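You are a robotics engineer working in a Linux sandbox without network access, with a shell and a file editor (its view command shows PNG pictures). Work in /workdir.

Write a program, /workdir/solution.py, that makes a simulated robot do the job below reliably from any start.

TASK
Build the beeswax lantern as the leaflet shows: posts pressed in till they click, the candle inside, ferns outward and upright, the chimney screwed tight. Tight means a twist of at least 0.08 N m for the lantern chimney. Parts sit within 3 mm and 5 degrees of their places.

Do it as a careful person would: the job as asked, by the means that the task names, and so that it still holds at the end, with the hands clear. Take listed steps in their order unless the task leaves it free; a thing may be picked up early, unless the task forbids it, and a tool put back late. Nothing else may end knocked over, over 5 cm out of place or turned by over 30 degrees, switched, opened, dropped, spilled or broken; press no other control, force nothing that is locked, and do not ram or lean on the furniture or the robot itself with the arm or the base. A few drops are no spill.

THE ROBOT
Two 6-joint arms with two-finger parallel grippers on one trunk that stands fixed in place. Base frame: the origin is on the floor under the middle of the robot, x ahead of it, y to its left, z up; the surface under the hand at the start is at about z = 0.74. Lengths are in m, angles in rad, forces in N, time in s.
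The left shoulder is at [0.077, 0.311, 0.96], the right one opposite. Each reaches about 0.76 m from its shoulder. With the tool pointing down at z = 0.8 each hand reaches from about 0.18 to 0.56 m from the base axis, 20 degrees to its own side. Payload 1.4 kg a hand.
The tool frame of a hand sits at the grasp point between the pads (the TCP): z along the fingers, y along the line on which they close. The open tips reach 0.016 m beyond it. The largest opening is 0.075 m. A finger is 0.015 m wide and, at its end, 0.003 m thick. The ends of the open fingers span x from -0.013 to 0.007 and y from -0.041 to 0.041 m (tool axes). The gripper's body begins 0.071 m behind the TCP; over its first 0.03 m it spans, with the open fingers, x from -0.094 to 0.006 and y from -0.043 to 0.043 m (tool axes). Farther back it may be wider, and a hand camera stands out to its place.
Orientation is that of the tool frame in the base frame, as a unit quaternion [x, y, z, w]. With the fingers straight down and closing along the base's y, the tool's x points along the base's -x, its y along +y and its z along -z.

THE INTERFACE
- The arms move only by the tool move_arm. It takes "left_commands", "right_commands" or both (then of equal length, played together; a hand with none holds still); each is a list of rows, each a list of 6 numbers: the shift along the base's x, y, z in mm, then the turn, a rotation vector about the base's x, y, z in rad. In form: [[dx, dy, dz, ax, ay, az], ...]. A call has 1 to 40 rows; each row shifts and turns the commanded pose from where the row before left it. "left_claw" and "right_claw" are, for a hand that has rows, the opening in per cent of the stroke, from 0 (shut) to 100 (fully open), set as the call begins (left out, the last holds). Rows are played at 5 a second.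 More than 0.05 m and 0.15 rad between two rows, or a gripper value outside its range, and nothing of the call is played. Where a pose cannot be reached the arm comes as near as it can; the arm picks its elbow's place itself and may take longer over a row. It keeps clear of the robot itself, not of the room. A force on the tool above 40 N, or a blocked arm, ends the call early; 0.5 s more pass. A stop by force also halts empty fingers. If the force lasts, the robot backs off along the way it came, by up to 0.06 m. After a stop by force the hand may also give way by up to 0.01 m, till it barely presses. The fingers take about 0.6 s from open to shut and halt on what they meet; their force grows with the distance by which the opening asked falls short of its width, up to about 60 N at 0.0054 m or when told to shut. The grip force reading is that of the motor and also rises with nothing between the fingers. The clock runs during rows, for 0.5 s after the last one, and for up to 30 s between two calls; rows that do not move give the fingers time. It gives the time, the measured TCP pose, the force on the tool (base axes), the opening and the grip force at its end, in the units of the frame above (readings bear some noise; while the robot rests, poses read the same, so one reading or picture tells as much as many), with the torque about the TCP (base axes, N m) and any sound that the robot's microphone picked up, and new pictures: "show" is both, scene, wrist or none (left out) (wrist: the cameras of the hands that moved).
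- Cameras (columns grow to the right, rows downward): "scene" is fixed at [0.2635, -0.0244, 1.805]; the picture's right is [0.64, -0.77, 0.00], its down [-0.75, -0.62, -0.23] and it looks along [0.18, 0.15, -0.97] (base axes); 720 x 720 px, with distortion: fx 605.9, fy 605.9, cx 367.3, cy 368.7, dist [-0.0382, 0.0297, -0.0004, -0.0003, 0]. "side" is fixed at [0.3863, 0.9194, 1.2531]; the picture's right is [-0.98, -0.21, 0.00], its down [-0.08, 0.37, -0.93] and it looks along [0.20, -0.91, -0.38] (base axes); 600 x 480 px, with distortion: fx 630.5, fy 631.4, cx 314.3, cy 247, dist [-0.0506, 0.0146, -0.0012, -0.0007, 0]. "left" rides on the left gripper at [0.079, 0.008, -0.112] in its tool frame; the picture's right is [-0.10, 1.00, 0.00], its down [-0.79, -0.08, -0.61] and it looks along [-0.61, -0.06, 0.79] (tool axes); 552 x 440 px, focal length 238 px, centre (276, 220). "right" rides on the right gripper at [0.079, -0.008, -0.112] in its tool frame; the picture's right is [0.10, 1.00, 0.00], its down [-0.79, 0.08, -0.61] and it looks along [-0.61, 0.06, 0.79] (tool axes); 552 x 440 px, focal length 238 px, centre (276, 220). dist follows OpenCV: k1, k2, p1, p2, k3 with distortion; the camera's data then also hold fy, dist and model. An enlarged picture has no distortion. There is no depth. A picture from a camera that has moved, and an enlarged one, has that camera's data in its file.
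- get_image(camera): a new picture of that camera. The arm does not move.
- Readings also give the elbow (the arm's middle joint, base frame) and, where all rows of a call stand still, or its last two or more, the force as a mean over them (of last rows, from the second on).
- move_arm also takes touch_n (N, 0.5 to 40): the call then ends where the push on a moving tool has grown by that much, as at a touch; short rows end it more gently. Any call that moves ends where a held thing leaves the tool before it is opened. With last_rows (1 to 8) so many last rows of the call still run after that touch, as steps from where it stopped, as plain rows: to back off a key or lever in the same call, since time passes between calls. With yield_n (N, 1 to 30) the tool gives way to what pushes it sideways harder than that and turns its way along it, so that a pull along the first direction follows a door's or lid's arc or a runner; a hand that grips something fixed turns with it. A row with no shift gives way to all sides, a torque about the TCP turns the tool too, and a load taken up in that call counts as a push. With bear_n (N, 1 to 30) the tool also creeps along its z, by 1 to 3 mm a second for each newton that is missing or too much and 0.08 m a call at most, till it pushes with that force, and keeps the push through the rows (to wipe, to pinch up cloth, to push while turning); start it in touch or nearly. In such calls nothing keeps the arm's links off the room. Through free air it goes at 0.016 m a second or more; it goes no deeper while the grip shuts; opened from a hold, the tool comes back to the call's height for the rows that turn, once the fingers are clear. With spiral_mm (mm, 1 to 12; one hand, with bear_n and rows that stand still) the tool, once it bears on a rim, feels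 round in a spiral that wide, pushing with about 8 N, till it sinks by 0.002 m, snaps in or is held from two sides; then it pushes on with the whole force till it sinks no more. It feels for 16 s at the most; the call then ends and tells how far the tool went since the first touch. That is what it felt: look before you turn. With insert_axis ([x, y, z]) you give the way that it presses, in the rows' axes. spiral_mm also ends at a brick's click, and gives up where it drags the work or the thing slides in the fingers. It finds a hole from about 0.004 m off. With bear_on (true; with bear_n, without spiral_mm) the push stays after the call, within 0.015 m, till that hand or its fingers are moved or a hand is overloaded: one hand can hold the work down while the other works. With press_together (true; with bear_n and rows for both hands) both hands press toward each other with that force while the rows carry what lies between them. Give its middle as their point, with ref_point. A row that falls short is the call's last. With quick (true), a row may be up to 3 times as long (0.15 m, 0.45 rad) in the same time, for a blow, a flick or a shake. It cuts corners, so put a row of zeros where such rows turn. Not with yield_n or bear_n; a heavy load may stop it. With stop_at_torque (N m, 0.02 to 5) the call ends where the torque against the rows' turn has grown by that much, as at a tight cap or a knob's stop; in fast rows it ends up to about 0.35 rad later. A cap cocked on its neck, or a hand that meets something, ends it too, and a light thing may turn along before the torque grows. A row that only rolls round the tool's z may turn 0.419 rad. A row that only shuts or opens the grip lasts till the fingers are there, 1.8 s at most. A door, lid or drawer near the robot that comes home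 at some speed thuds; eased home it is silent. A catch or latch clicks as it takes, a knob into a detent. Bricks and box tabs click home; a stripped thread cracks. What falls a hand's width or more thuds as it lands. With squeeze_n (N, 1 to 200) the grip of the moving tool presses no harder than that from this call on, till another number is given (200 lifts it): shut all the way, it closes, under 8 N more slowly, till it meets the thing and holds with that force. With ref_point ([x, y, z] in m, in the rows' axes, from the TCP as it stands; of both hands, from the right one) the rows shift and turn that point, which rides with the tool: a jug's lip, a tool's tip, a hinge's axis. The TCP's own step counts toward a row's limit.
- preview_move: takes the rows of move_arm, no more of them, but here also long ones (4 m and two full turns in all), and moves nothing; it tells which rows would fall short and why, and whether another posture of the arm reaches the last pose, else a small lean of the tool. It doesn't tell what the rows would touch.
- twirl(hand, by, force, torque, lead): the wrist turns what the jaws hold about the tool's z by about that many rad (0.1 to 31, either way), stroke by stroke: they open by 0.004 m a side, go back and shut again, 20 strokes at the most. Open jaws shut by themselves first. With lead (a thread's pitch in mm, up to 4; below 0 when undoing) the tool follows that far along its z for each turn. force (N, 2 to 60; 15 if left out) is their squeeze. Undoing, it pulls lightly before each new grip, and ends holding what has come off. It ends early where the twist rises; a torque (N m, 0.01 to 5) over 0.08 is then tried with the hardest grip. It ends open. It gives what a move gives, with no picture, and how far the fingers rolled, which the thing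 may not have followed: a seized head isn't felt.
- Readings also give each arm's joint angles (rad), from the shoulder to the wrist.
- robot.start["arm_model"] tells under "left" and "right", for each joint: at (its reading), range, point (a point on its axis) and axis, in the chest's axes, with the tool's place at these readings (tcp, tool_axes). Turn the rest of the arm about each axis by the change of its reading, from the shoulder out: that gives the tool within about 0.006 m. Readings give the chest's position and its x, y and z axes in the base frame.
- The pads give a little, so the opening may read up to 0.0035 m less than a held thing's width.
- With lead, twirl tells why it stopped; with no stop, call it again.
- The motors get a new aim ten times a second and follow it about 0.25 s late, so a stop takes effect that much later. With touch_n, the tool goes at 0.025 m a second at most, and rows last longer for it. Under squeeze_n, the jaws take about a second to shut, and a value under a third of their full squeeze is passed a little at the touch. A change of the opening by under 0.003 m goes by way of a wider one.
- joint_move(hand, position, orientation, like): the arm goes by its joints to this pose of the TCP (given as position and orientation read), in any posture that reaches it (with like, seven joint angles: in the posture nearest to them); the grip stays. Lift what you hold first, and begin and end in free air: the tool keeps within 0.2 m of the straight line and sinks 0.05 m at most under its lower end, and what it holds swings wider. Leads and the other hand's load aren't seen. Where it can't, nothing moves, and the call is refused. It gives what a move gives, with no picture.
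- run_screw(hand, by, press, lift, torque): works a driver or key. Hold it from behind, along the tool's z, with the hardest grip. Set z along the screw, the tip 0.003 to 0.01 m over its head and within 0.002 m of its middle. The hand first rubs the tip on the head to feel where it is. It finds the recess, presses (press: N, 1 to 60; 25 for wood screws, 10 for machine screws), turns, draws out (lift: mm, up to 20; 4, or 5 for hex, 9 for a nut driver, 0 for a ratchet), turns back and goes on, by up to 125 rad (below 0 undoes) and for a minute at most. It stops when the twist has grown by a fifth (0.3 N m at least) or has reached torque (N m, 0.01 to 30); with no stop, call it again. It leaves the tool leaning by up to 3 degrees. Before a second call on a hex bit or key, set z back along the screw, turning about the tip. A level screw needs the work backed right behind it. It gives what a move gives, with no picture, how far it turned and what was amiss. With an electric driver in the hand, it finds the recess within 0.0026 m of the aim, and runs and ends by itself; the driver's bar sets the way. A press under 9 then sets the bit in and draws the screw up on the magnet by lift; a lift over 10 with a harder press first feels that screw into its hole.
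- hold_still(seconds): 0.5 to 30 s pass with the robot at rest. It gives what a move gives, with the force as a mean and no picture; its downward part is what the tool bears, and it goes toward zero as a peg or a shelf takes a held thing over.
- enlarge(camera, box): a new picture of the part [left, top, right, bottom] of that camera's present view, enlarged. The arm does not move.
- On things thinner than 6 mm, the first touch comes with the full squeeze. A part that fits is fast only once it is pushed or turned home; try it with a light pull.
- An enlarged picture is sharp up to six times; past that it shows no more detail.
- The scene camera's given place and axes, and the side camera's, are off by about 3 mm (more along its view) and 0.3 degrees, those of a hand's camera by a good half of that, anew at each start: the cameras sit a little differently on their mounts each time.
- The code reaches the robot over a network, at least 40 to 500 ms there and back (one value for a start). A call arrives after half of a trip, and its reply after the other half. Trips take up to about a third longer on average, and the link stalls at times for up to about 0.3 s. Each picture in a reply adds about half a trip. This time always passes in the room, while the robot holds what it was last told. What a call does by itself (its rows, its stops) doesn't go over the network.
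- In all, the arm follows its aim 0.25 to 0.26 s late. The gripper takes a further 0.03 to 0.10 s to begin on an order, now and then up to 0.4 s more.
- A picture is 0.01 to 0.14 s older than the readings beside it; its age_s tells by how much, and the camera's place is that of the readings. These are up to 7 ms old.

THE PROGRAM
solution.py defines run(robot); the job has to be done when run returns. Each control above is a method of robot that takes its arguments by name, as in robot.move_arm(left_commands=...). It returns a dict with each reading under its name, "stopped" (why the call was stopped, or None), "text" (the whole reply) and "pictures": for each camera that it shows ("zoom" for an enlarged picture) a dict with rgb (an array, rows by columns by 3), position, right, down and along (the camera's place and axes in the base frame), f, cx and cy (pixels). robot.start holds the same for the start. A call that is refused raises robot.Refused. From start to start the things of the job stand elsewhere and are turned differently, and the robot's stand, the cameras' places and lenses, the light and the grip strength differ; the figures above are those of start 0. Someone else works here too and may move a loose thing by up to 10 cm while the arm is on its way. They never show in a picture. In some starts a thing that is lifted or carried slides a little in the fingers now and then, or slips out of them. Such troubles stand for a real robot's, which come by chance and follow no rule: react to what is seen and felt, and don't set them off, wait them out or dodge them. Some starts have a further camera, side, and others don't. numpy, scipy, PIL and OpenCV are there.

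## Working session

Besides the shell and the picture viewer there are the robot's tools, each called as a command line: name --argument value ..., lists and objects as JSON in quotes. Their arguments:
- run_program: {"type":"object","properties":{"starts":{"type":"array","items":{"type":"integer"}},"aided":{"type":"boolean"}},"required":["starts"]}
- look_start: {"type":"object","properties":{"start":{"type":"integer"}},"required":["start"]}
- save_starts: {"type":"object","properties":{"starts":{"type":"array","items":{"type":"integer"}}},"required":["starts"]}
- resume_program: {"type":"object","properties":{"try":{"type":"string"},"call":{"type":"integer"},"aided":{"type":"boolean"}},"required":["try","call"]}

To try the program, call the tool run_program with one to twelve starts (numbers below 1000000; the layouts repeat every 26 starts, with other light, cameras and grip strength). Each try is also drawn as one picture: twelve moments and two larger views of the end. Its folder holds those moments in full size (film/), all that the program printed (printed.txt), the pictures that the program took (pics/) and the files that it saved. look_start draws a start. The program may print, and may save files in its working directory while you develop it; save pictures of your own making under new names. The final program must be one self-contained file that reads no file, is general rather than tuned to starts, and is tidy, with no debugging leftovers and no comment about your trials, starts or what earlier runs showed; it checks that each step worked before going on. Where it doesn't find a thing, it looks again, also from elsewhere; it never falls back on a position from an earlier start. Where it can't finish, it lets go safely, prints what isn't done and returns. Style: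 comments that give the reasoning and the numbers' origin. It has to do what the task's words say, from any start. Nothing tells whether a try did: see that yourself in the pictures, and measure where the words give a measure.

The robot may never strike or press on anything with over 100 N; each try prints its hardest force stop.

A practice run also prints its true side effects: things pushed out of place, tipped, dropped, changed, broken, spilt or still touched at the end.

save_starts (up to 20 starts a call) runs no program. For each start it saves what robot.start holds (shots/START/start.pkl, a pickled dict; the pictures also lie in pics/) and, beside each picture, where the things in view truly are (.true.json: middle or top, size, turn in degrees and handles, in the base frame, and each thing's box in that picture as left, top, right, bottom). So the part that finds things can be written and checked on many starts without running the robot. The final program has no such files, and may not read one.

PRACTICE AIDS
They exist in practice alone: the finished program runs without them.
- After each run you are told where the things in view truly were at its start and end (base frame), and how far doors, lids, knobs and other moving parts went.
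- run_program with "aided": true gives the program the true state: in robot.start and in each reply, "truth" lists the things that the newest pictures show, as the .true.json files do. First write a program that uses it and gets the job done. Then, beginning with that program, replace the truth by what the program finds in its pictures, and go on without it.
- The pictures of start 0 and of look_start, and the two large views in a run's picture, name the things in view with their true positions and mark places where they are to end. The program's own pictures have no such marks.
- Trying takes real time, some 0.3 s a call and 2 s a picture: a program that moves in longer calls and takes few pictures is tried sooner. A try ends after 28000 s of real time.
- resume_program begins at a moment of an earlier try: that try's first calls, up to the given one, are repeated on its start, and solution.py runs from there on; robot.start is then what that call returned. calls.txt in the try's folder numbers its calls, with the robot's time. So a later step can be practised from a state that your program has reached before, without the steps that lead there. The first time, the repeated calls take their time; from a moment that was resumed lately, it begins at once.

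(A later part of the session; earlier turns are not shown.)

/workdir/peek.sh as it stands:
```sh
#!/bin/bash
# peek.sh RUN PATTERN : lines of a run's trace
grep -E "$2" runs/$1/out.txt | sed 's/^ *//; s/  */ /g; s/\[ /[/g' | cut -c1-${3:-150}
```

run_program --starts '[126,110,117,105]'

```text
start 126: the program ran to its end; ended at 1207 s after 665 calls; force stops 0; side effects: none; picture: runs/028_start126/film.png
truly, at the start (base frame, m): lantern base middle [0.446, -0.015, 0.753], turned 170.0 degrees; votive candle middle [0.488, -0.175, 0.765], turned 2.0 degrees; beeswax pane middle [0.449, -0.375, 0.8], turned -58.0 degrees; beeswax pane middle [0.482, -0.354, 0.8], turned -58.0 degrees; beeswax pane middle [0.516, -0.333, 0.8], turned -58.0 degrees; beeswax pane middle [0.55, -0.311, 0.8], turned -58.0 degrees; lantern roof middle [0.65, 0.352, 0.754], turned 104.0 degrees; lantern post middle [0.435, 0.263, 0.814], turned -71.0 degrees; lantern post middle [0.45, 0.218, 0.814], turned -71.0 degrees; lantern post middle [0.466, 0.172, 0.814], turned -71.0 degrees; lantern post middle [0.482, 0.127, 0.814], turned -71.0 degrees; lantern chimney middle [0.643, 0.088, 0.762], turned -6.0 degrees; pane holder middle [0.499, -0.343, 0.753], turned -58.0 degrees; post holder middle [0.458, 0.195, 0.75], turned -71.0 degrees
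truly, at the end (base frame, m): lantern base middle [0.329, -0.051, 0.753], turned 176.0 degrees; votive candle middle [0.329, -0.051, 0.785], turned 22.0 degrees; beeswax pane middle [0.381, -0.055, 0.82], turned 86.0 degrees; beeswax pane middle [0.325, -0.103, 0.82], turned -4.0 degrees; beeswax pane middle [0.523, -0.338, 0.8], turned -77.0 degrees; beeswax pane middle [0.559, -0.33, 0.8], turned -77.0 degrees; lantern roof middle [0.65, 0.352, 0.754], turned 104.0 degrees; lantern post middle [0.377, -0.106, 0.82], turned 175.0 degrees; lantern post middle [0.273, -0.099, 0.82], turned 176.0 degrees; lantern post middle [0.385, -0.002, 0.82], turned -94.0 degrees; lantern post middle [0.281, 0.005, 0.82], turned 175.0 degrees; lantern chimney middle [0.643, 0.088, 0.762], turned -6.0 degrees
GAVE UP mount_pane the pane is not where it was

start 110: the program ran to its end; ended at 1666 s after 737 calls; force stops 0; side effects: ln pane1 is still touched; picture: runs/028_start110/film.png
truly, at the start (base frame, m): lantern base middle [0.455, -0.004, 0.753], turned 76.0 degrees; votive candle middle [0.484, -0.188, 0.765], turned 7.0 degrees; beeswax pane middle [0.417, -0.401, 0.8], turned -79.0 degrees; beeswax pane middle [0.456, -0.393, 0.8], turned -79.0 degrees; beeswax pane middle [0.496, -0.386, 0.8], turned -79.0 degrees; beeswax pane middle [0.535, -0.378, 0.8], turned -79.0 degrees; lantern roof middle [0.75, 0.218, 0.746], turned -156.0 degrees; lantern post middle [0.449, 0.261, 0.814], turned -69.0 degrees; lantern post middle [0.466, 0.216, 0.814], turned -69.0 degrees; lantern post middle [0.483, 0.171, 0.814], turned -69.0 degrees; lantern post middle [0.5, 0.126, 0.814], turned -69.0 degrees; lantern chimney middle [0.591,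 -0.146, 0.762], turned -62.0 degrees; post holder middle [0.475, 0.194, 0.75], turned -69.0 degrees; pane holder middle [0.476, -0.389, 0.753], turned -79.0 degrees; roof rest middle [0.603, 0.255, 0.746], turned -90.0 degrees
truly, at the end (base frame, m): lantern base middle [0.419, -0.259, 0.753], turned 26.0 degrees; votive candle middle [0.419, -0.259, 0.785], turned -31.0 degrees; beeswax pane middle [0.372, -0.281, 0.82], turned -64.0 degrees; beeswax pane middle [0.152, -0.519, 0.961], turned -66.0 degrees; beeswax pane middle [0.495, -0.386, 0.8], turned -79.0 degrees; beeswax pane middle [0.534, -0.378, 0.8], turned -79.0 degrees; lantern roof middle [0.75, 0.218, 0.746], turned -156.0 degrees; lantern post middle [0.395, -0.329, 0.82], turned 116.0 degrees; lantern post middle [0.349, -0.235, 0.82], turned 116.0 degrees; lantern post middle [0.488, -0.283, 0.82], turned 115.0 degrees; lantern post middle [0.443, -0.19, 0.82], turned -154.0 degrees; lantern chimney middle [0.591, -0.146, 0.762], turned -62.0 degrees; pane holder middle [0.475, -0.39, 0.753], turned -79.0 degrees
GAVE UP mount_pane the pane is not home

start 117: the program ran to its end; ended at 1209 s after 603 calls; force stops 0; side effects: none; picture: runs/028_start117/film.png
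truly, at the start (base frame, m): lantern base middle [0.438, 0.041, 0.753], turned 79.0 degrees; votive candle middle [0.746, 0.026, 0.765], turned -29.0 degrees; beeswax pane middle [0.477, -0.161, 0.8], turned -79.0 degrees; beeswax pane middle [0.516, -0.154, 0.8], turned -79.0 degrees; beeswax pane middle [0.555, -0.146, 0.8], turned -79.0 degrees; beeswax pane middle [0.595, -0.138, 0.8], turned -79.0 degrees; lantern roof middle [0.662, 0.259, 0.754], turned 145.0 degrees; lantern post middle [0.511, 0.32, 0.814], turned -84.0 degrees; lantern post middle [0.516, 0.272, 0.814], turned -84.0 degrees; lantern post middle [0.521, 0.225, 0.814], turned -84.0 degrees; lantern post middle [0.526, 0.177, 0.814], turned -84.0 degrees; lantern chimney middle [0.368, 0.205, 0.762], turned -177.0 degrees; post holder middle [0.518, 0.249, 0.75], turned -84.0 degrees; roof rest middle [0.653, 0.355, 0.746], turned -90.0 degrees; pane holder middle [0.536, -0.15, 0.753], turned -79.0 degrees
truly, at the end (base frame, m): lantern base middle [0.331, -0.058, 0.753], turned 85.0 degrees; votive candle middle [0.331, -0.057, 0.785], turned -57.0 degrees; beeswax pane middle [0.327, -0.11, 0.82], turned -4.0 degrees; beeswax pane middle [0.279, -0.054, 0.82], turned -94.0 degrees; beeswax pane middle [0.555, -0.146, 0.8], turned -79.0 degrees; beeswax pane middle [0.594, -0.138, 0.8], turned -79.0 degrees; lantern roof middle [0.662, 0.259, 0.754], turned 145.0 degrees; lantern post middle [0.379, -0.114, 0.82], turned 175.0 degrees; lantern post middle [0.275, -0.105, 0.82], turned 175.0 degrees; lantern post middle [0.387, -0.01, 0.82], turned -95.0 degrees; lantern post middle [0.284, -0.002, 0.82], turned 176.0 degrees; lantern chimney middle [0.368, 0.205, 0.762], turned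 -177.0 degrees
GAVE UP mount_pane the panes are out of reach

start 105: the program ran to its end; ended at 315 s after 138 calls; force stops 0; side effects: none; picture: runs/028_start105/film.png
truly, at the start (base frame, m): lantern base middle [0.563, 0.1, 0.753], turned 158.0 degrees; votive candle middle [0.594, -0.046, 0.765], turned -65.0 degrees; beeswax pane middle [0.4, -0.25, 0.8], turned -74.0 degrees; beeswax pane middle [0.438, -0.239, 0.8], turned -74.0 degrees; beeswax pane middle [0.476, -0.227, 0.8], turned -74.0 degrees; beeswax pane middle [0.515, -0.216, 0.8], turned -74.0 degrees; lantern roof middle [0.734, 0.376, 0.746], turned 162.0 degrees; lantern post middle [0.409, 0.431, 0.814], turned -78.0 degrees; lantern post middle [0.419, 0.384, 0.814], turned -78.0 degrees; lantern post middle [0.429, 0.337, 0.814], turned -78.0 degrees; lantern post middle [0.439, 0.29, 0.814], turned -78.0 degrees; lantern chimney middle [0.361, 0.114, 0.762], turned -94.0 degrees; post holder middle [0.424, 0.36, 0.75], turned -78.0 degrees; pane holder middle [0.457, -0.233, 0.753], turned -74.0 degrees; roof rest middle [0.603, 0.405, 0.746], turned -90.0 degrees
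truly, at the end (base frame, m): lantern base middle [0.563, 0.101, 0.753], turned 158.0 degrees; votive candle middle [0.594, -0.046, 0.765], turned -65.0 degrees; beeswax pane middle [0.4, -0.25, 0.8], turned -74.0 degrees; beeswax pane middle [0.438, -0.239, 0.8], turned -74.0 degrees; beeswax pane middle [0.476, -0.227, 0.8], turned -74.0 degrees; beeswax pane middle [0.515, -0.216, 0.8], turned -74.0 degrees; lantern roof middle [0.734, 0.376, 0.746], turned 162.0 degrees; lantern post middle [0.409, 0.431, 0.814], turned -78.0 degrees; lantern post middle [0.419, 0.384, 0.814], turned -78.0 degrees; lantern post middle [0.429, 0.337, 0.814], turned -78.0 degrees; lantern post middle [0.439, 0.29, 0.814], turned -78.0 degrees; lantern chimney middle [0.258, 0.139, 0.762], turned -89.0 degrees; post holder middle [0.424, 0.36, 0.75], turned -78.0 degrees
GAVE UP bring_base the fingers missed the base
```

```bash
cd /workdir; for r in 126 110 117 105; do echo "== $r"; ./peek.sh 028_start$r "CHECKP|TROUBLE|stopped|heard" 120 | uniq | sed 's/lag.*w /w /' | awk '/CHECKP/{printf "[%s %s %s] ",$2,$3,$4; next}{print}' | grep -v "^#.*snap" | head -30; done
```

```text
== 126
[1 14 23:58:00] !! TROUBLE the base is not where it was
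[2 72 00:01:31] #109 l [372.8 -108.9 859.6] w 0.0172 53.7 ['heard: snap']
[3 121 00:04:08] #168 l [269.9 -100.9 860.7] w 0.0174 54.5 ['heard: snap']
[4 180 00:06:35] #276 l [382.2 -7.8 861.9] w 0.0173 53.7 ['heard: snap']
[5 288 00:09:59] #329 l [278.4 0.7 861.9] w 0.0172 54.2 ['heard: snap']
[6 341 00:12:17] [7 387 00:14:03] [8 481 00:18:03] !! TROUBLE the pane is not home
[9 591 00:23:45] !! TROUBLE the fingers missed the pane holder
!! TROUBLE the pane is not where it was
== 110
[1 14 23:58:28] !! TROUBLE the base is not where it was
[2 56 00:01:01] #92 l [364.4 -92.5 862.5] w 0.0172 50.7 ['heard: snap']
!! TROUBLE the post is not home
!! TROUBLE the post is not home
!! TROUBLE the post is not in its place
[3 175 00:08:43] #213 l [260.5 -92.1 861.6] w 0.0174 50.6 ['heard: snap']
[4 225 00:11:01] #270 l [363.6 12.5 864. ] w 0.0172 50.9 ['heard: snap']
[5 282 00:13:54] #312 l [259.8 11.5 864. ] w 0.0171 51.0 ['heard: snap']
[6 324 00:16:08] [7 364 00:18:10] !! TROUBLE the pane is not home
[8 480 00:25:38] !! TROUBLE the pane is not home
!! TROUBLE the pane has moved in the fingers
!! TROUBLE the pane is not home
== 117
[1 14 23:58:32] [2 39 23:59:48] #75 l [381.9 -114.2 860.5] w 0.0174 54.6 ['heard: snap']
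[3 87 00:02:55] #122 l [279. -108.4 862.7] w 0.0173 55.0 ['heard: snap']
[4 134 00:05:26] #175 l [389.9 -12.9 859.7] w 0.0172 54.9 ['heard: snap']
[5 187 00:07:26] #230 l [286.8 -4.4 861.8] w 0.0172 54.9 ['heard: snap']
[6 242 00:09:22] [7 311 00:12:25] [8 358 00:14:38] !! TROUBLE the pane is not home
[9 595 00:27:03] !! TROUBLE the panes are out of reach
== 105
[1 14 23:58:37] !! TROUBLE the fingers missed the base
```

View /workdir/runs/028_start110/film.png

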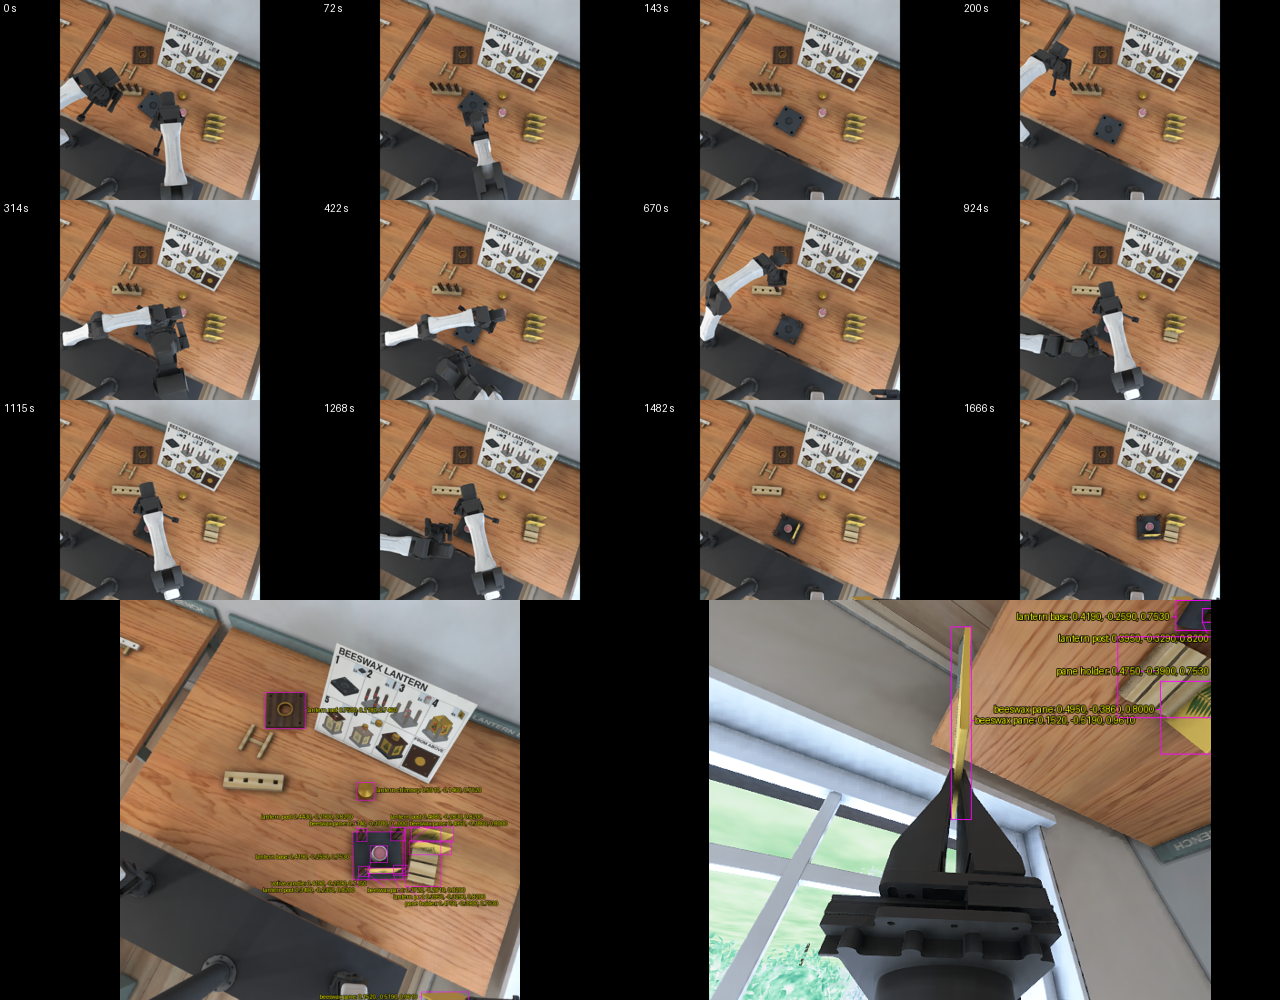

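```bash
cd /workdir; cat > seg.sh <<'EOF'
#!/bin/bash
# seg.sh RUN PATTERN BEFORE [nth] [width] [after]: the lines before the nth match
n=$(grep -nE "$2" runs/$1/out.txt | sed -n "${4:-1}p" | cut -d: -f1)
sed -n "$((n>$3?n-$3:1)),$((n+${6:-0}))p" runs/$1/out.txt | sed 's/^ *//; s/  */ /g; s/\[ /[/g; s/lag \[[^]]*\] //' | cut -c1-${5:-150}
EOF
chmod +x seg.sh; ./seg.sh 028_start126 TROUBLE 22; echo; ./seg.sh 028_start110 TROUBLE 14; echo; ./seg.sh 028_start105 TROUBLE 14
```

```text
#9 l [164.4 526.7 1020.8] F [0.9 2.8 2. ] w 0.0748 0.2 
> inspect(right,base) #9
> vantage(right,[444 -19 753],.,base,.) #9
> travel(right,[419 -37 880]) #9
#10 r claw 0.075 [417.6 -36.7 878.4] F [-1.6 -1.8 -0.3] w 0.0747 0.1 
= True
> look(right,base) #10
fit 2 locate base 0.76/452 | hand [3.1, -3.2, -4.9, 6.0, 6.0, -19.2] base [-0.4, 0.1, -0.0, -0.0, 0.1, -11.5]
> travel(right,[166 -527 1020]) #12
#13 r [166.8 -526.3 1019.6] F [0. -1. 1.8] w 0.0747 0.1 
#14 l [164.4 526.8 1021. ] F [1.2 3. 0.9] w 0.0748 0.0 
CHECKPOINT 1 14 23:58:00
> attempt(.) #14
> bring_base() #14
> drag(base,.,[318 -60 740]) #14
> reach_for(right,base,grip(tilt 12)) #14
> travel(right,[439 -23 827]) #14
#15 r claw 0.020 [435.9 -20.1 827.6] F [-4. -2.8 1. ] w 0.02 0.0 
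> look(right,base) #15
fit 3 locate base 0.10/386 | hand [6.8, 6.2, 2.8, 2.9, 3.9, 10.8] base [-0.4, 7.9, 0.2, 0.5, 0.7, 8.6]
fit 4 locate base 0.10/387 | hand [6.1, 6.0, 1.7, 5.9, 0.9, 21.2] base [-0.2, 7.3, 0.1, -0.1, -0.3, 23.8]
fit 5 locate base 0.33/356 | hand [0.6, 2.4, 1.0, -14.3, 2.7, -9.1] base [17.9, 25.7, 0.1, 4.8, -2.2, 21.1]
!! TROUBLE the base is not where it was

#26 r [311.7 -35.4 783.1] F [6.7 2.6 3.3] w 0.0506 0.4 
#27 r [291.4 -60.3 783.9] F [2.8 4.2 7.9] w 0.0504 0.1 
#28 r [354.9 10.7 807.1] F [-0.9 -1.4 0.9] w 0.0506 0.2 
#29 r [222.2 -132.6 776.9] F [1. 2.1 -0.8] w 0.0506 0.0 
> let_go(right,grip(tilt 12)) #29
#30 r [221.9 -133. 776.9] F [0. 0.1 0.3] w 0.0506 0.0 
#31 r claw 0.020 [221.9 -133. 776.9] F [-0.7 -0.4 -0.9] w 0.0205 0.1 
#32 r [221.8 -133. 792.4] F [-0.1 -0.6 -1.1] w 0.0205 0.2 
> withdraw(right) #32
#33 r [221.8 -133.2 851.3] F [-0.3 -1.3 -1.5] w 0.0205 0.1 
> look(right,base) #33
fit 7 locate base 0.16/264 | hand [0.8, 0.5, 2.6, 0.3, 1.0, 1.5] base [1.3, 6.0, 0.2, 0.6, 0.4, -12.1]
fit 8 locate base 0.15/266 | hand [0.8, 0.5, 2.6, 0.1, 1.0, 1.4] base [1.2, 6.0, 0.2, 0.6, 0.4, -11.9]
fit 9 locate base 0.15/266 | hand [0.8, 0.5, 2.6, 0.1, 1.0, 1.4] base [1.2, 6.0, 0.2, 0.6, 0.4, -11.9]
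!! TROUBLE the base is not where it was

> look(left,base) #15
fit 7 locate base 0.72/375 | hand [-0.0, -2.0, -2.4, -6.0, 15.0, -11.8] base [-0.6, -0.4, -0.0, 1.9, -0.7, 22.5]
#18 l [562.3 97.1 787.2] F [-3.7 0.8 1.6] w 0.0198 0.0 
> look(left,base) #18
fit 8 locate base 0.74/351 | hand [-0.3, -0.2, -0.1, -0.3, 0.4, -0.0] base [-0.2, -0.2, -0.1, 0.3, -0.2, 0.4]
#21 l [563.4 96.8 777.5] F [-1.8 1.4 1.6] w 0.0198 0.3 
steer False 4 [0.1 -0.2 -1.7 -2.7 -11.9 2.8]
#26 l [563.5 96.7 778. ] F [2.2 -0.6 3.1] w 0.0198 0.1 
> pinch(left,base,grip(tilt 22)) #26
#27 l claw 0.050 [565.4 98.3 783.6] F [2.2 -0.2 4.7] w 0.0498 0.0 
> let_go(left,grip(tilt 22)) #27
#28 l [565.6 99. 784.5] F [0.6 -1. 0.8] w 0.05 0.2 
#29 l claw 0.020 [565.5 98.9 784.5] F [0. -1.1 0.2] w 0.0199 0.1 
#30 l [565. 99.2 796.3] F [-0.6 0.1 -1.4] w 0.0199 0.1 
!! TROUBLE the fingers missed the base
```

```bash
cd /workdir; ./seg.sh 028_start110 "post is not home" 26 1 190; echo; ./seg.sh 028_start110 "pane is not home" 34 1 190
```

```text
steer True 4 [0.4 0.6 -0.9 0.7 1. 0.6]
> sight(left,.,0.012) #80
fit 20 locate base 0.84/183 | hand [0.1, 0.0, 0.0, -0.1, -0.5, 0.8] base [0.0, -0.0, -0.0, -0.2, -0.1, 1.6]
fit 21 locate base 0.87/131 | hand [1.1, 0.7, -0.1, -1.3, -2.4, -0.3] base [0.5, -0.3, 0.0, -0.3, 0.9, -6.3]
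fit 22 locate post 0.87/157 | post [-0.6, -0.4, 0.9, -5.5, -5.6, 0.6]
fit 23 locate post 0.88/323 | post [0.2, -0.6, -0.9, -5.5, 8.1, -1.4]
fit 24 refine base 0.86/310 post 0.88/322 | post [-0.1, -0.5, -0.1, -5.3, 0.1, -1.6] base [0.3, -0.3, 0.0, -0.0, -0.1, -0.5] hand [0.3, -0.1, -0.0, 0.9, -0.4, 1.5] hand [0.9, 0.9, 0.2, -0.7,
off [-1. 1.7 15.3 -0.7 2.9 3.7]
steer False 6 [-1.1 -0.2 -2.6 -7.1 2.2 6.4]
steer False 1 [-0.7 -0.2 -4.4 -8.4 1.7 0. ]
> sink(left,.) #91
= True
> press(left,.,4) #91
#92 l [364.4 -92.5 862.5] F [1.8 -1.2 4.1] w 0.0172 50.7 ['heard: snap']
off [-0.9 -1.1 -0.4 -8.4 4.9 1. ]
> press(left,.,-5) #92
#93 l [364.5 -92.6 864.4] F [2.1 -1.9 -2.4] w 0.0172 51.1 
off [0. -0.5 1.5 -3. -2.3 0.8]
#94 l [364.2 -92.2 863.9] F [3.3 -3.5 1.4] w 0.0172 51.2 
> sight(left,.,0.012) #94
fit 25 locate base 0.83/158 | hand [0.1, -0.1, -0.1, 0.1, -0.4, -0.2] base [-0.0, 0.2, 0.0, -0.2, 0.4, -1.1]
fit 26 locate base 0.85/122 | hand [0.2, 0.2, -0.0, -1.3, -1.1, 0.1] base [0.2, -0.3, 0.0, -0.4, 0.5, -2.9]
fit 27 locate post 0.91/176 | post [-1.6, 0.3, 4.8, 2.4, 7.8, 4.1]
fit 28 locate post 0.79/299 | post [2.5, 0.1, 4.7, 1.5, -19.9, 0.8]
fit 29 refine base 0.82/307 post 0.77/299 | post [0.6, 0.2, 9.1, 1.1, -12.7, 0.7] base [-0.0, -0.0, 0.1, 0.4, 0.1, -2.5] hand [-0.0, 0.0, -0.1, 0.3, 0.1, -1.1] hand [-0.0, 0.3, 0.4, 0.2, 1.3
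off [-0.3 0.1 9.3 0.1 -10.3 5.4]
!! TROUBLE the post is not home

fit 142 locate pane 0.89/154 | pane [1.0, -2.2, -1.3, -2.6, 15.5, 0.2]
fit 143 locate pane 0.78/266 | pane [-0.2, -0.3, 2.7, -1.9, -9.0, -0.4]
fit 144 refine base 0.93/143 candle 0.94/167 post 0.83/937 pane 0.82/266 | pane [0.2, -2.2, 1.4, -1.9, 3.1, 0.8] base [-0.3, 0.3, -0.0, -1.0, 0.3, -0.4] hand [-0.9, -1.0, 0.3, -2.1, 2.1, 3.5
off [-1. 0.4 137.3 -1.2 6.9 -3.1]
#384 r [361. -40.7 977.7] F [1.7 0.7 0.8] w 0.0038 50.8 
steer True 4 [-0.1 0.4 -0.2 8.9 8.5 -1.3]
> sight(right,.,0.11) #388
fit 145 locate base 0.94/17 candle 0.97/31 post 0.82/442 | base [0.2, -0.3, -0.0, -0.1, -0.2, -0.6]
fit 146 locate base 0.91/127 candle 0.92/136 post 0.87/513 | hand [-0.2, 0.0, -0.4, 0.4, 0.9, 0.0] base [0.1, -0.0, -0.1, -0.4, 0.7, 1.3]
fit 147 locate pane 0.76/158 | pane [-1.1, -0.3, 3.8, 1.7, -16.4, 0.1]
fit 148 locate pane 0.80/296 | pane [1.1, 0.2, -3.4, -0.9, 14.7, -1.2]
fit 149 refine base 0.91/144 candle 0.93/167 post 0.85/959 pane 0.81/296 | pane [-0.0, -0.2, 0.3, -1.5, -1.3, -0.2] base [0.2, -0.3, -0.0, -0.8, 0.3, 0.0] hand [0.1, -0.0, 0.1, -0.8, -0.4, 0
off [0.2 0.8 115.6 9.1 6.7 -1.8]
steer True 3 [-0.6 0.4 -0.6 18.4 6.9 -0.1]
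steer False 1 [-0.2 -0.3 -1.9 16.9 5.4 0. ]
> sink(right,.) #396
#397 r [362.5 -41. 952.3] F [2.5 1.7 0.2] w 0.0038 50.9 
#398 r [362.5 -41.2 942.2] F [1.2 -0.5 -0.4] w 0.0038 51.1 
#399 r [362.3 -41.1 926.2] F [1.1 0.6 0. ] w 0.0038 51.2 
#400 r [362.4 -40.3 904.2] F [0.3 -0.6 -0.2] w 0.0038 50.8 
#401 r [362.1 -40.8 881.5] F [0.7 0.5 0.4] w 0.0038 51.2 
#402 r [361.9 -41.1 858.9] F [1.1 -0.8 0.6] w 0.0038 51.4 
= True
> press(right,.,3) #402
#403 r [361.8 -41.2 857. ] F [-0.2 0.5 1.8] w 0.0038 50.8 
off [-1.2 0.9 0.2 2.4 5.6 -1.4]
#404 r [361.9 -41.1 857. ] F [0.8 0.7 1. ] w 0.0038 51.6 
> sight(right,.,0.11) #404
fit 150 locate base 1.00/16 candle 0.96/33 post 0.82/383 | hand [0.0, 0.0, 0.1, 0.1, 0.7, -0.2] base [0.2, 0.0, 0.1, 1.2, -0.8, -0.9]
fit 151 locate base 0.84/121 candle 0.93/128 post 0.91/405 | hand [-0.0, -0.1, -0.1, 1.5, 2.1, -0.4] base [-0.0, -0.2, -0.0, -0.7, 0.9, 1.6]
fit 152 locate pane 0.77/34 | pane [-4.0, -0.8, 5.4, 0.1, 8.2, 0.7]
fit 153 locate pane 0.66/64 | pane [1.4, 0.2, -4.1, -1.7, -8.5, -2.0]
fit 154 refine base 0.87/137 candle 0.94/161 post 0.88/809 pane 0.64/64 | pane [-2.6, -0.3, 1.2, 0.0, -0.1, 0.1] base [0.1, -0.1, 0.2, 0.4, -0.3, -0.6] hand [0.0, -0.0, 0.1, -0.3, 0.8, -0.3]
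off [-3.2 0.2 2.2 1.9 4.7 -2.8]
!! TROUBLE the pane is not home
```

```bash
cd /workdir; ./seg.sh 028_start110 "^ *#26 " 8 1 150 1; echo;  ./seg.sh 028_start126 "missed the pane holder" 12 1 150 0; ./seg.sh 028_start126 "the pane is not where" 24 1 170 0 | grep -v "^>"; echo; for r in 126 117 110; do ./peek.sh 028_start$r "CHECKPOINT [789]|sink|steer False 1|^ *off|TROUBLE" 60 | uniq | awk '/CHECKPOINT 7/{p=1} p' | awk '/^steer/{printf "p%s ", $6; next} /^off/{printf "(%s) ",$4; next} /sink/{printf "SINK "; next} {print}' | head -14; done
```

```text
> look(right,base) #18
fit 6 locate base 0.81/342 | hand [-0.3, -0.0, -0.2, 0.4, -0.4, 0.1] base [0.1, -0.2, -0.1, -0.5, -0.0, 0.0]
steer True 1 [0.3 0. -0.1 0.4 -0.4 -0.4]
#22 r [456.4 -3.5 776.9] F [-1.1 -0.4 1.6] w 0.0204 0.1 
steer True 1 [0.6 -0.1 -0.6 0.4 2.6 -1.4]
#24 r [456. -3.8 775.5] F [1.1 0.9 3.7] w 0.0204 0.0 
> pinch(right,base,grip(tilt 12)) #24
#25 r claw 0.050 [455.5 -3. 776. ] F [0.5 0.2 3.2] w 0.037 0.2 
#26 r [311.7 -35.4 783.1] F [6.7 2.6 3.3] w 0.0506 0.4 
#27 r [291.4 -60.3 783.9] F [2.8 4.2 7.9] w 0.0504 0.1 

> look(right,pane holder) #596
fit 202 locate pane holder 0.83/129 pane 0.73/164 | hand [-0.1, -0.2, 0.3, 1.5, 0.2, 0.1] pane holder [-0.2, 0.4, 0.1, 1.2, -0.2, 0.3]
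steer True 5 [-0.9 0.3 -0.1 2.7 -0.7 -1.6]
#604 r [429.7 -384.3 782.8] F [-0.3 -0.7 6.3] w 0.0227 0.1 
steer False 4 [0.7 0.9 -8.1 -16.6 3.7 -3.2]
#609 r [430.7 -383.6 784. ] F [-0.9 0. 0.3] w 0.0227 0.0 
> pinch(right,pane holder,grip(tilt -0)) #609
#610 r claw 0.000 [430.6 -383.6 783.7] F [-2.1 0.9 1.8] w 0.0002 42.0 
> let_go(right,grip(tilt -0)) #610
#611 r [430.9 -383.7 784.4] F [-0.8 -0.3 -0.5] w 0.0002 41.8 
#612 r claw 0.023 [430.8 -383.3 784.5] F [-1.8 1.3 0. ] w 0.0229 0.1 
#613 r [429.4 -383. 801.8] F [-0.2 0.1 -0.8] w 0.0229 0.1 
!! TROUBLE the fingers missed the pane holder
#643 r [432.1 -383.9 772.7] F [0. 0.7 0. ] w 0.0229 0.0 
#644 r claw 0.000 [433.1 -384. 773. ] F [-0.5 -0.9 0.3] w 0.0165 54.1 
#645 r [424.4 -361.6 772.5] F [3.9 -3. 1.5] w 0.0165 53.5 
#646 r [424.4 -361.6 772.5] F [-0.9 0.4 0. ] w 0.0165 54.2 
#647 r claw 0.023 [424.4 -361.6 772.5] F [-0.7 -0.1 0.5] w 0.0227 0.0 
#648 r [425.4 -362.1 792.6] F [0.8 -0.3 -0.7] w 0.0227 0.1 
#649 r [423.7 -361.6 810.3] F [0.2 0.2 -1. ] w 0.0227 0.0 
fit 207 locate pane holder 0.72/125 pane 0.46/222 | hand [0.0, -0.0, 0.8, -2.3, 3.9, 0.1] pane holder [1.4, 1.0, 0.3, -5.3, -6.2, -1.8]
fit 208 locate pane holder 0.69/125 pane 0.46/221 | hand [0.0, -0.0, 0.8, -2.5, 3.9, 0.1] pane holder [1.4, 1.0, 0.3, -5.7, -6.3, -2.6]
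fit 209 locate pane holder 0.69/125 pane 0.46/221 | hand [0.0, -0.0, 0.8, -2.5, 3.9, 0.1] pane holder [1.4, 1.0, 0.3, -5.7, -6.3, -2.6]
#652 r claw 0.020 [517.9 -355.1 917.2] F [1.3 -0.8 -0.5] w 0.0195 0.1 
fit 210 locate pane holder 0.78/153 pane 0.59/394 | hand [-0.9, -0.9, -0.8, -1.6, 0.4, 0.5] pane [-0.3, 0.3, -0.0, -1.5, -0.7, -4.6] pane holder [0.9, -1.3, -0.3, 2.9, 0.
fit 211 locate pane holder 0.78/153 pane 0.59/394 | hand [-0.9, -0.9, -0.8, -1.7, 0.4, 0.5] pane [-0.3, 0.3, -0.0, -1.5, -0.7, -4.6] pane holder [0.9, -1.3, -0.3, 2.9, 0.
fit 212 locate pane holder 0.79/153 pane 0.60/390 | hand [-0.2, -0.0, -0.9, -1.8, 0.7, 0.4] pane [-0.2, -0.6, -0.0, -10.7, 1.6, -11.5] pane holder [1.6, -2.3, -0.3, 2.6, 
!! TROUBLE the pane is not where it was

CHECKPOINT 7 387 00:14:03
(137.3) (113.1) p5.3 p6.3 (114.4) p4.8 p5.4 (115.5) p4.4 SINK (0.4) (1.3) CHECKPOINT 8 481 00:18:03
(137.9) (113.1) p5.1 p-0.1 SINK (-0.1) (6.8) !! TROUBLE the pane is not home
(130.) (114.1) p5.1 p4.9 (114.8) p-1.2 SINK (-0.3) (1.8) CHECKPOINT 9 591 00:23:45
!! TROUBLE the fingers missed the pane holder
!! TROUBLE the pane is not where it was
CHECKPOINT 7 311 00:12:25
(139.5) (115.5) p0.5 SINK (0.2) (0.2) CHECKPOINT 8 358 00:14:38
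p-1.7 (138.7) (114.4) p5.2 p5.2 (117.2) p4.8 p-0.3 SINK (0.5) (2.4) !! TROUBLE the pane is not home
(133.7) (114.8) p4.7 p4.4 (115.3) p4.9 p4.5 (115.1) p4.2 p4.6 (117.1) p5.1 p5. (116.6) p5.2 SINK (0.4) (2.3) !! TROUBLE the pane is not home
(133.9) (114.8) p4.9 p-1. SINK (0.6) (0.5) CHECKPOINT 9 595 00:27:03
!! TROUBLE the panes are out of reach
CHECKPOINT 7 364 00:18:10
(137.3) (115.6) p-1.9 SINK (0.2) (2.2) !! TROUBLE the pane is not home
(141.) (113.8) p-1.2 SINK (110.3) p-0.4 SINK (109.7) p-0.6 SINK (-0.4) (0.2) CHECKPOINT 8 480 00:25:38
(127.9) (110.8) SINK (0.6) (9.9) !! TROUBLE the pane is not home
(128.6) (112.6) p5.4 p4.4 (114.8) p3.9 p4.2 (117.) p3.3 p2.4 SINK (1.) (10.5) !! TROUBLE the pane is not home
(143.3) (120.7) p13.2 (111.8) SINK (-0.) (12.6) !! TROUBLE the pane is not home
!! TROUBLE the pane has moved in the fingers
(135.9) (121.8) p15. (113.7) p0.7 SINK (1.5) (16.8) !! TROUBLE the pane is not home
```

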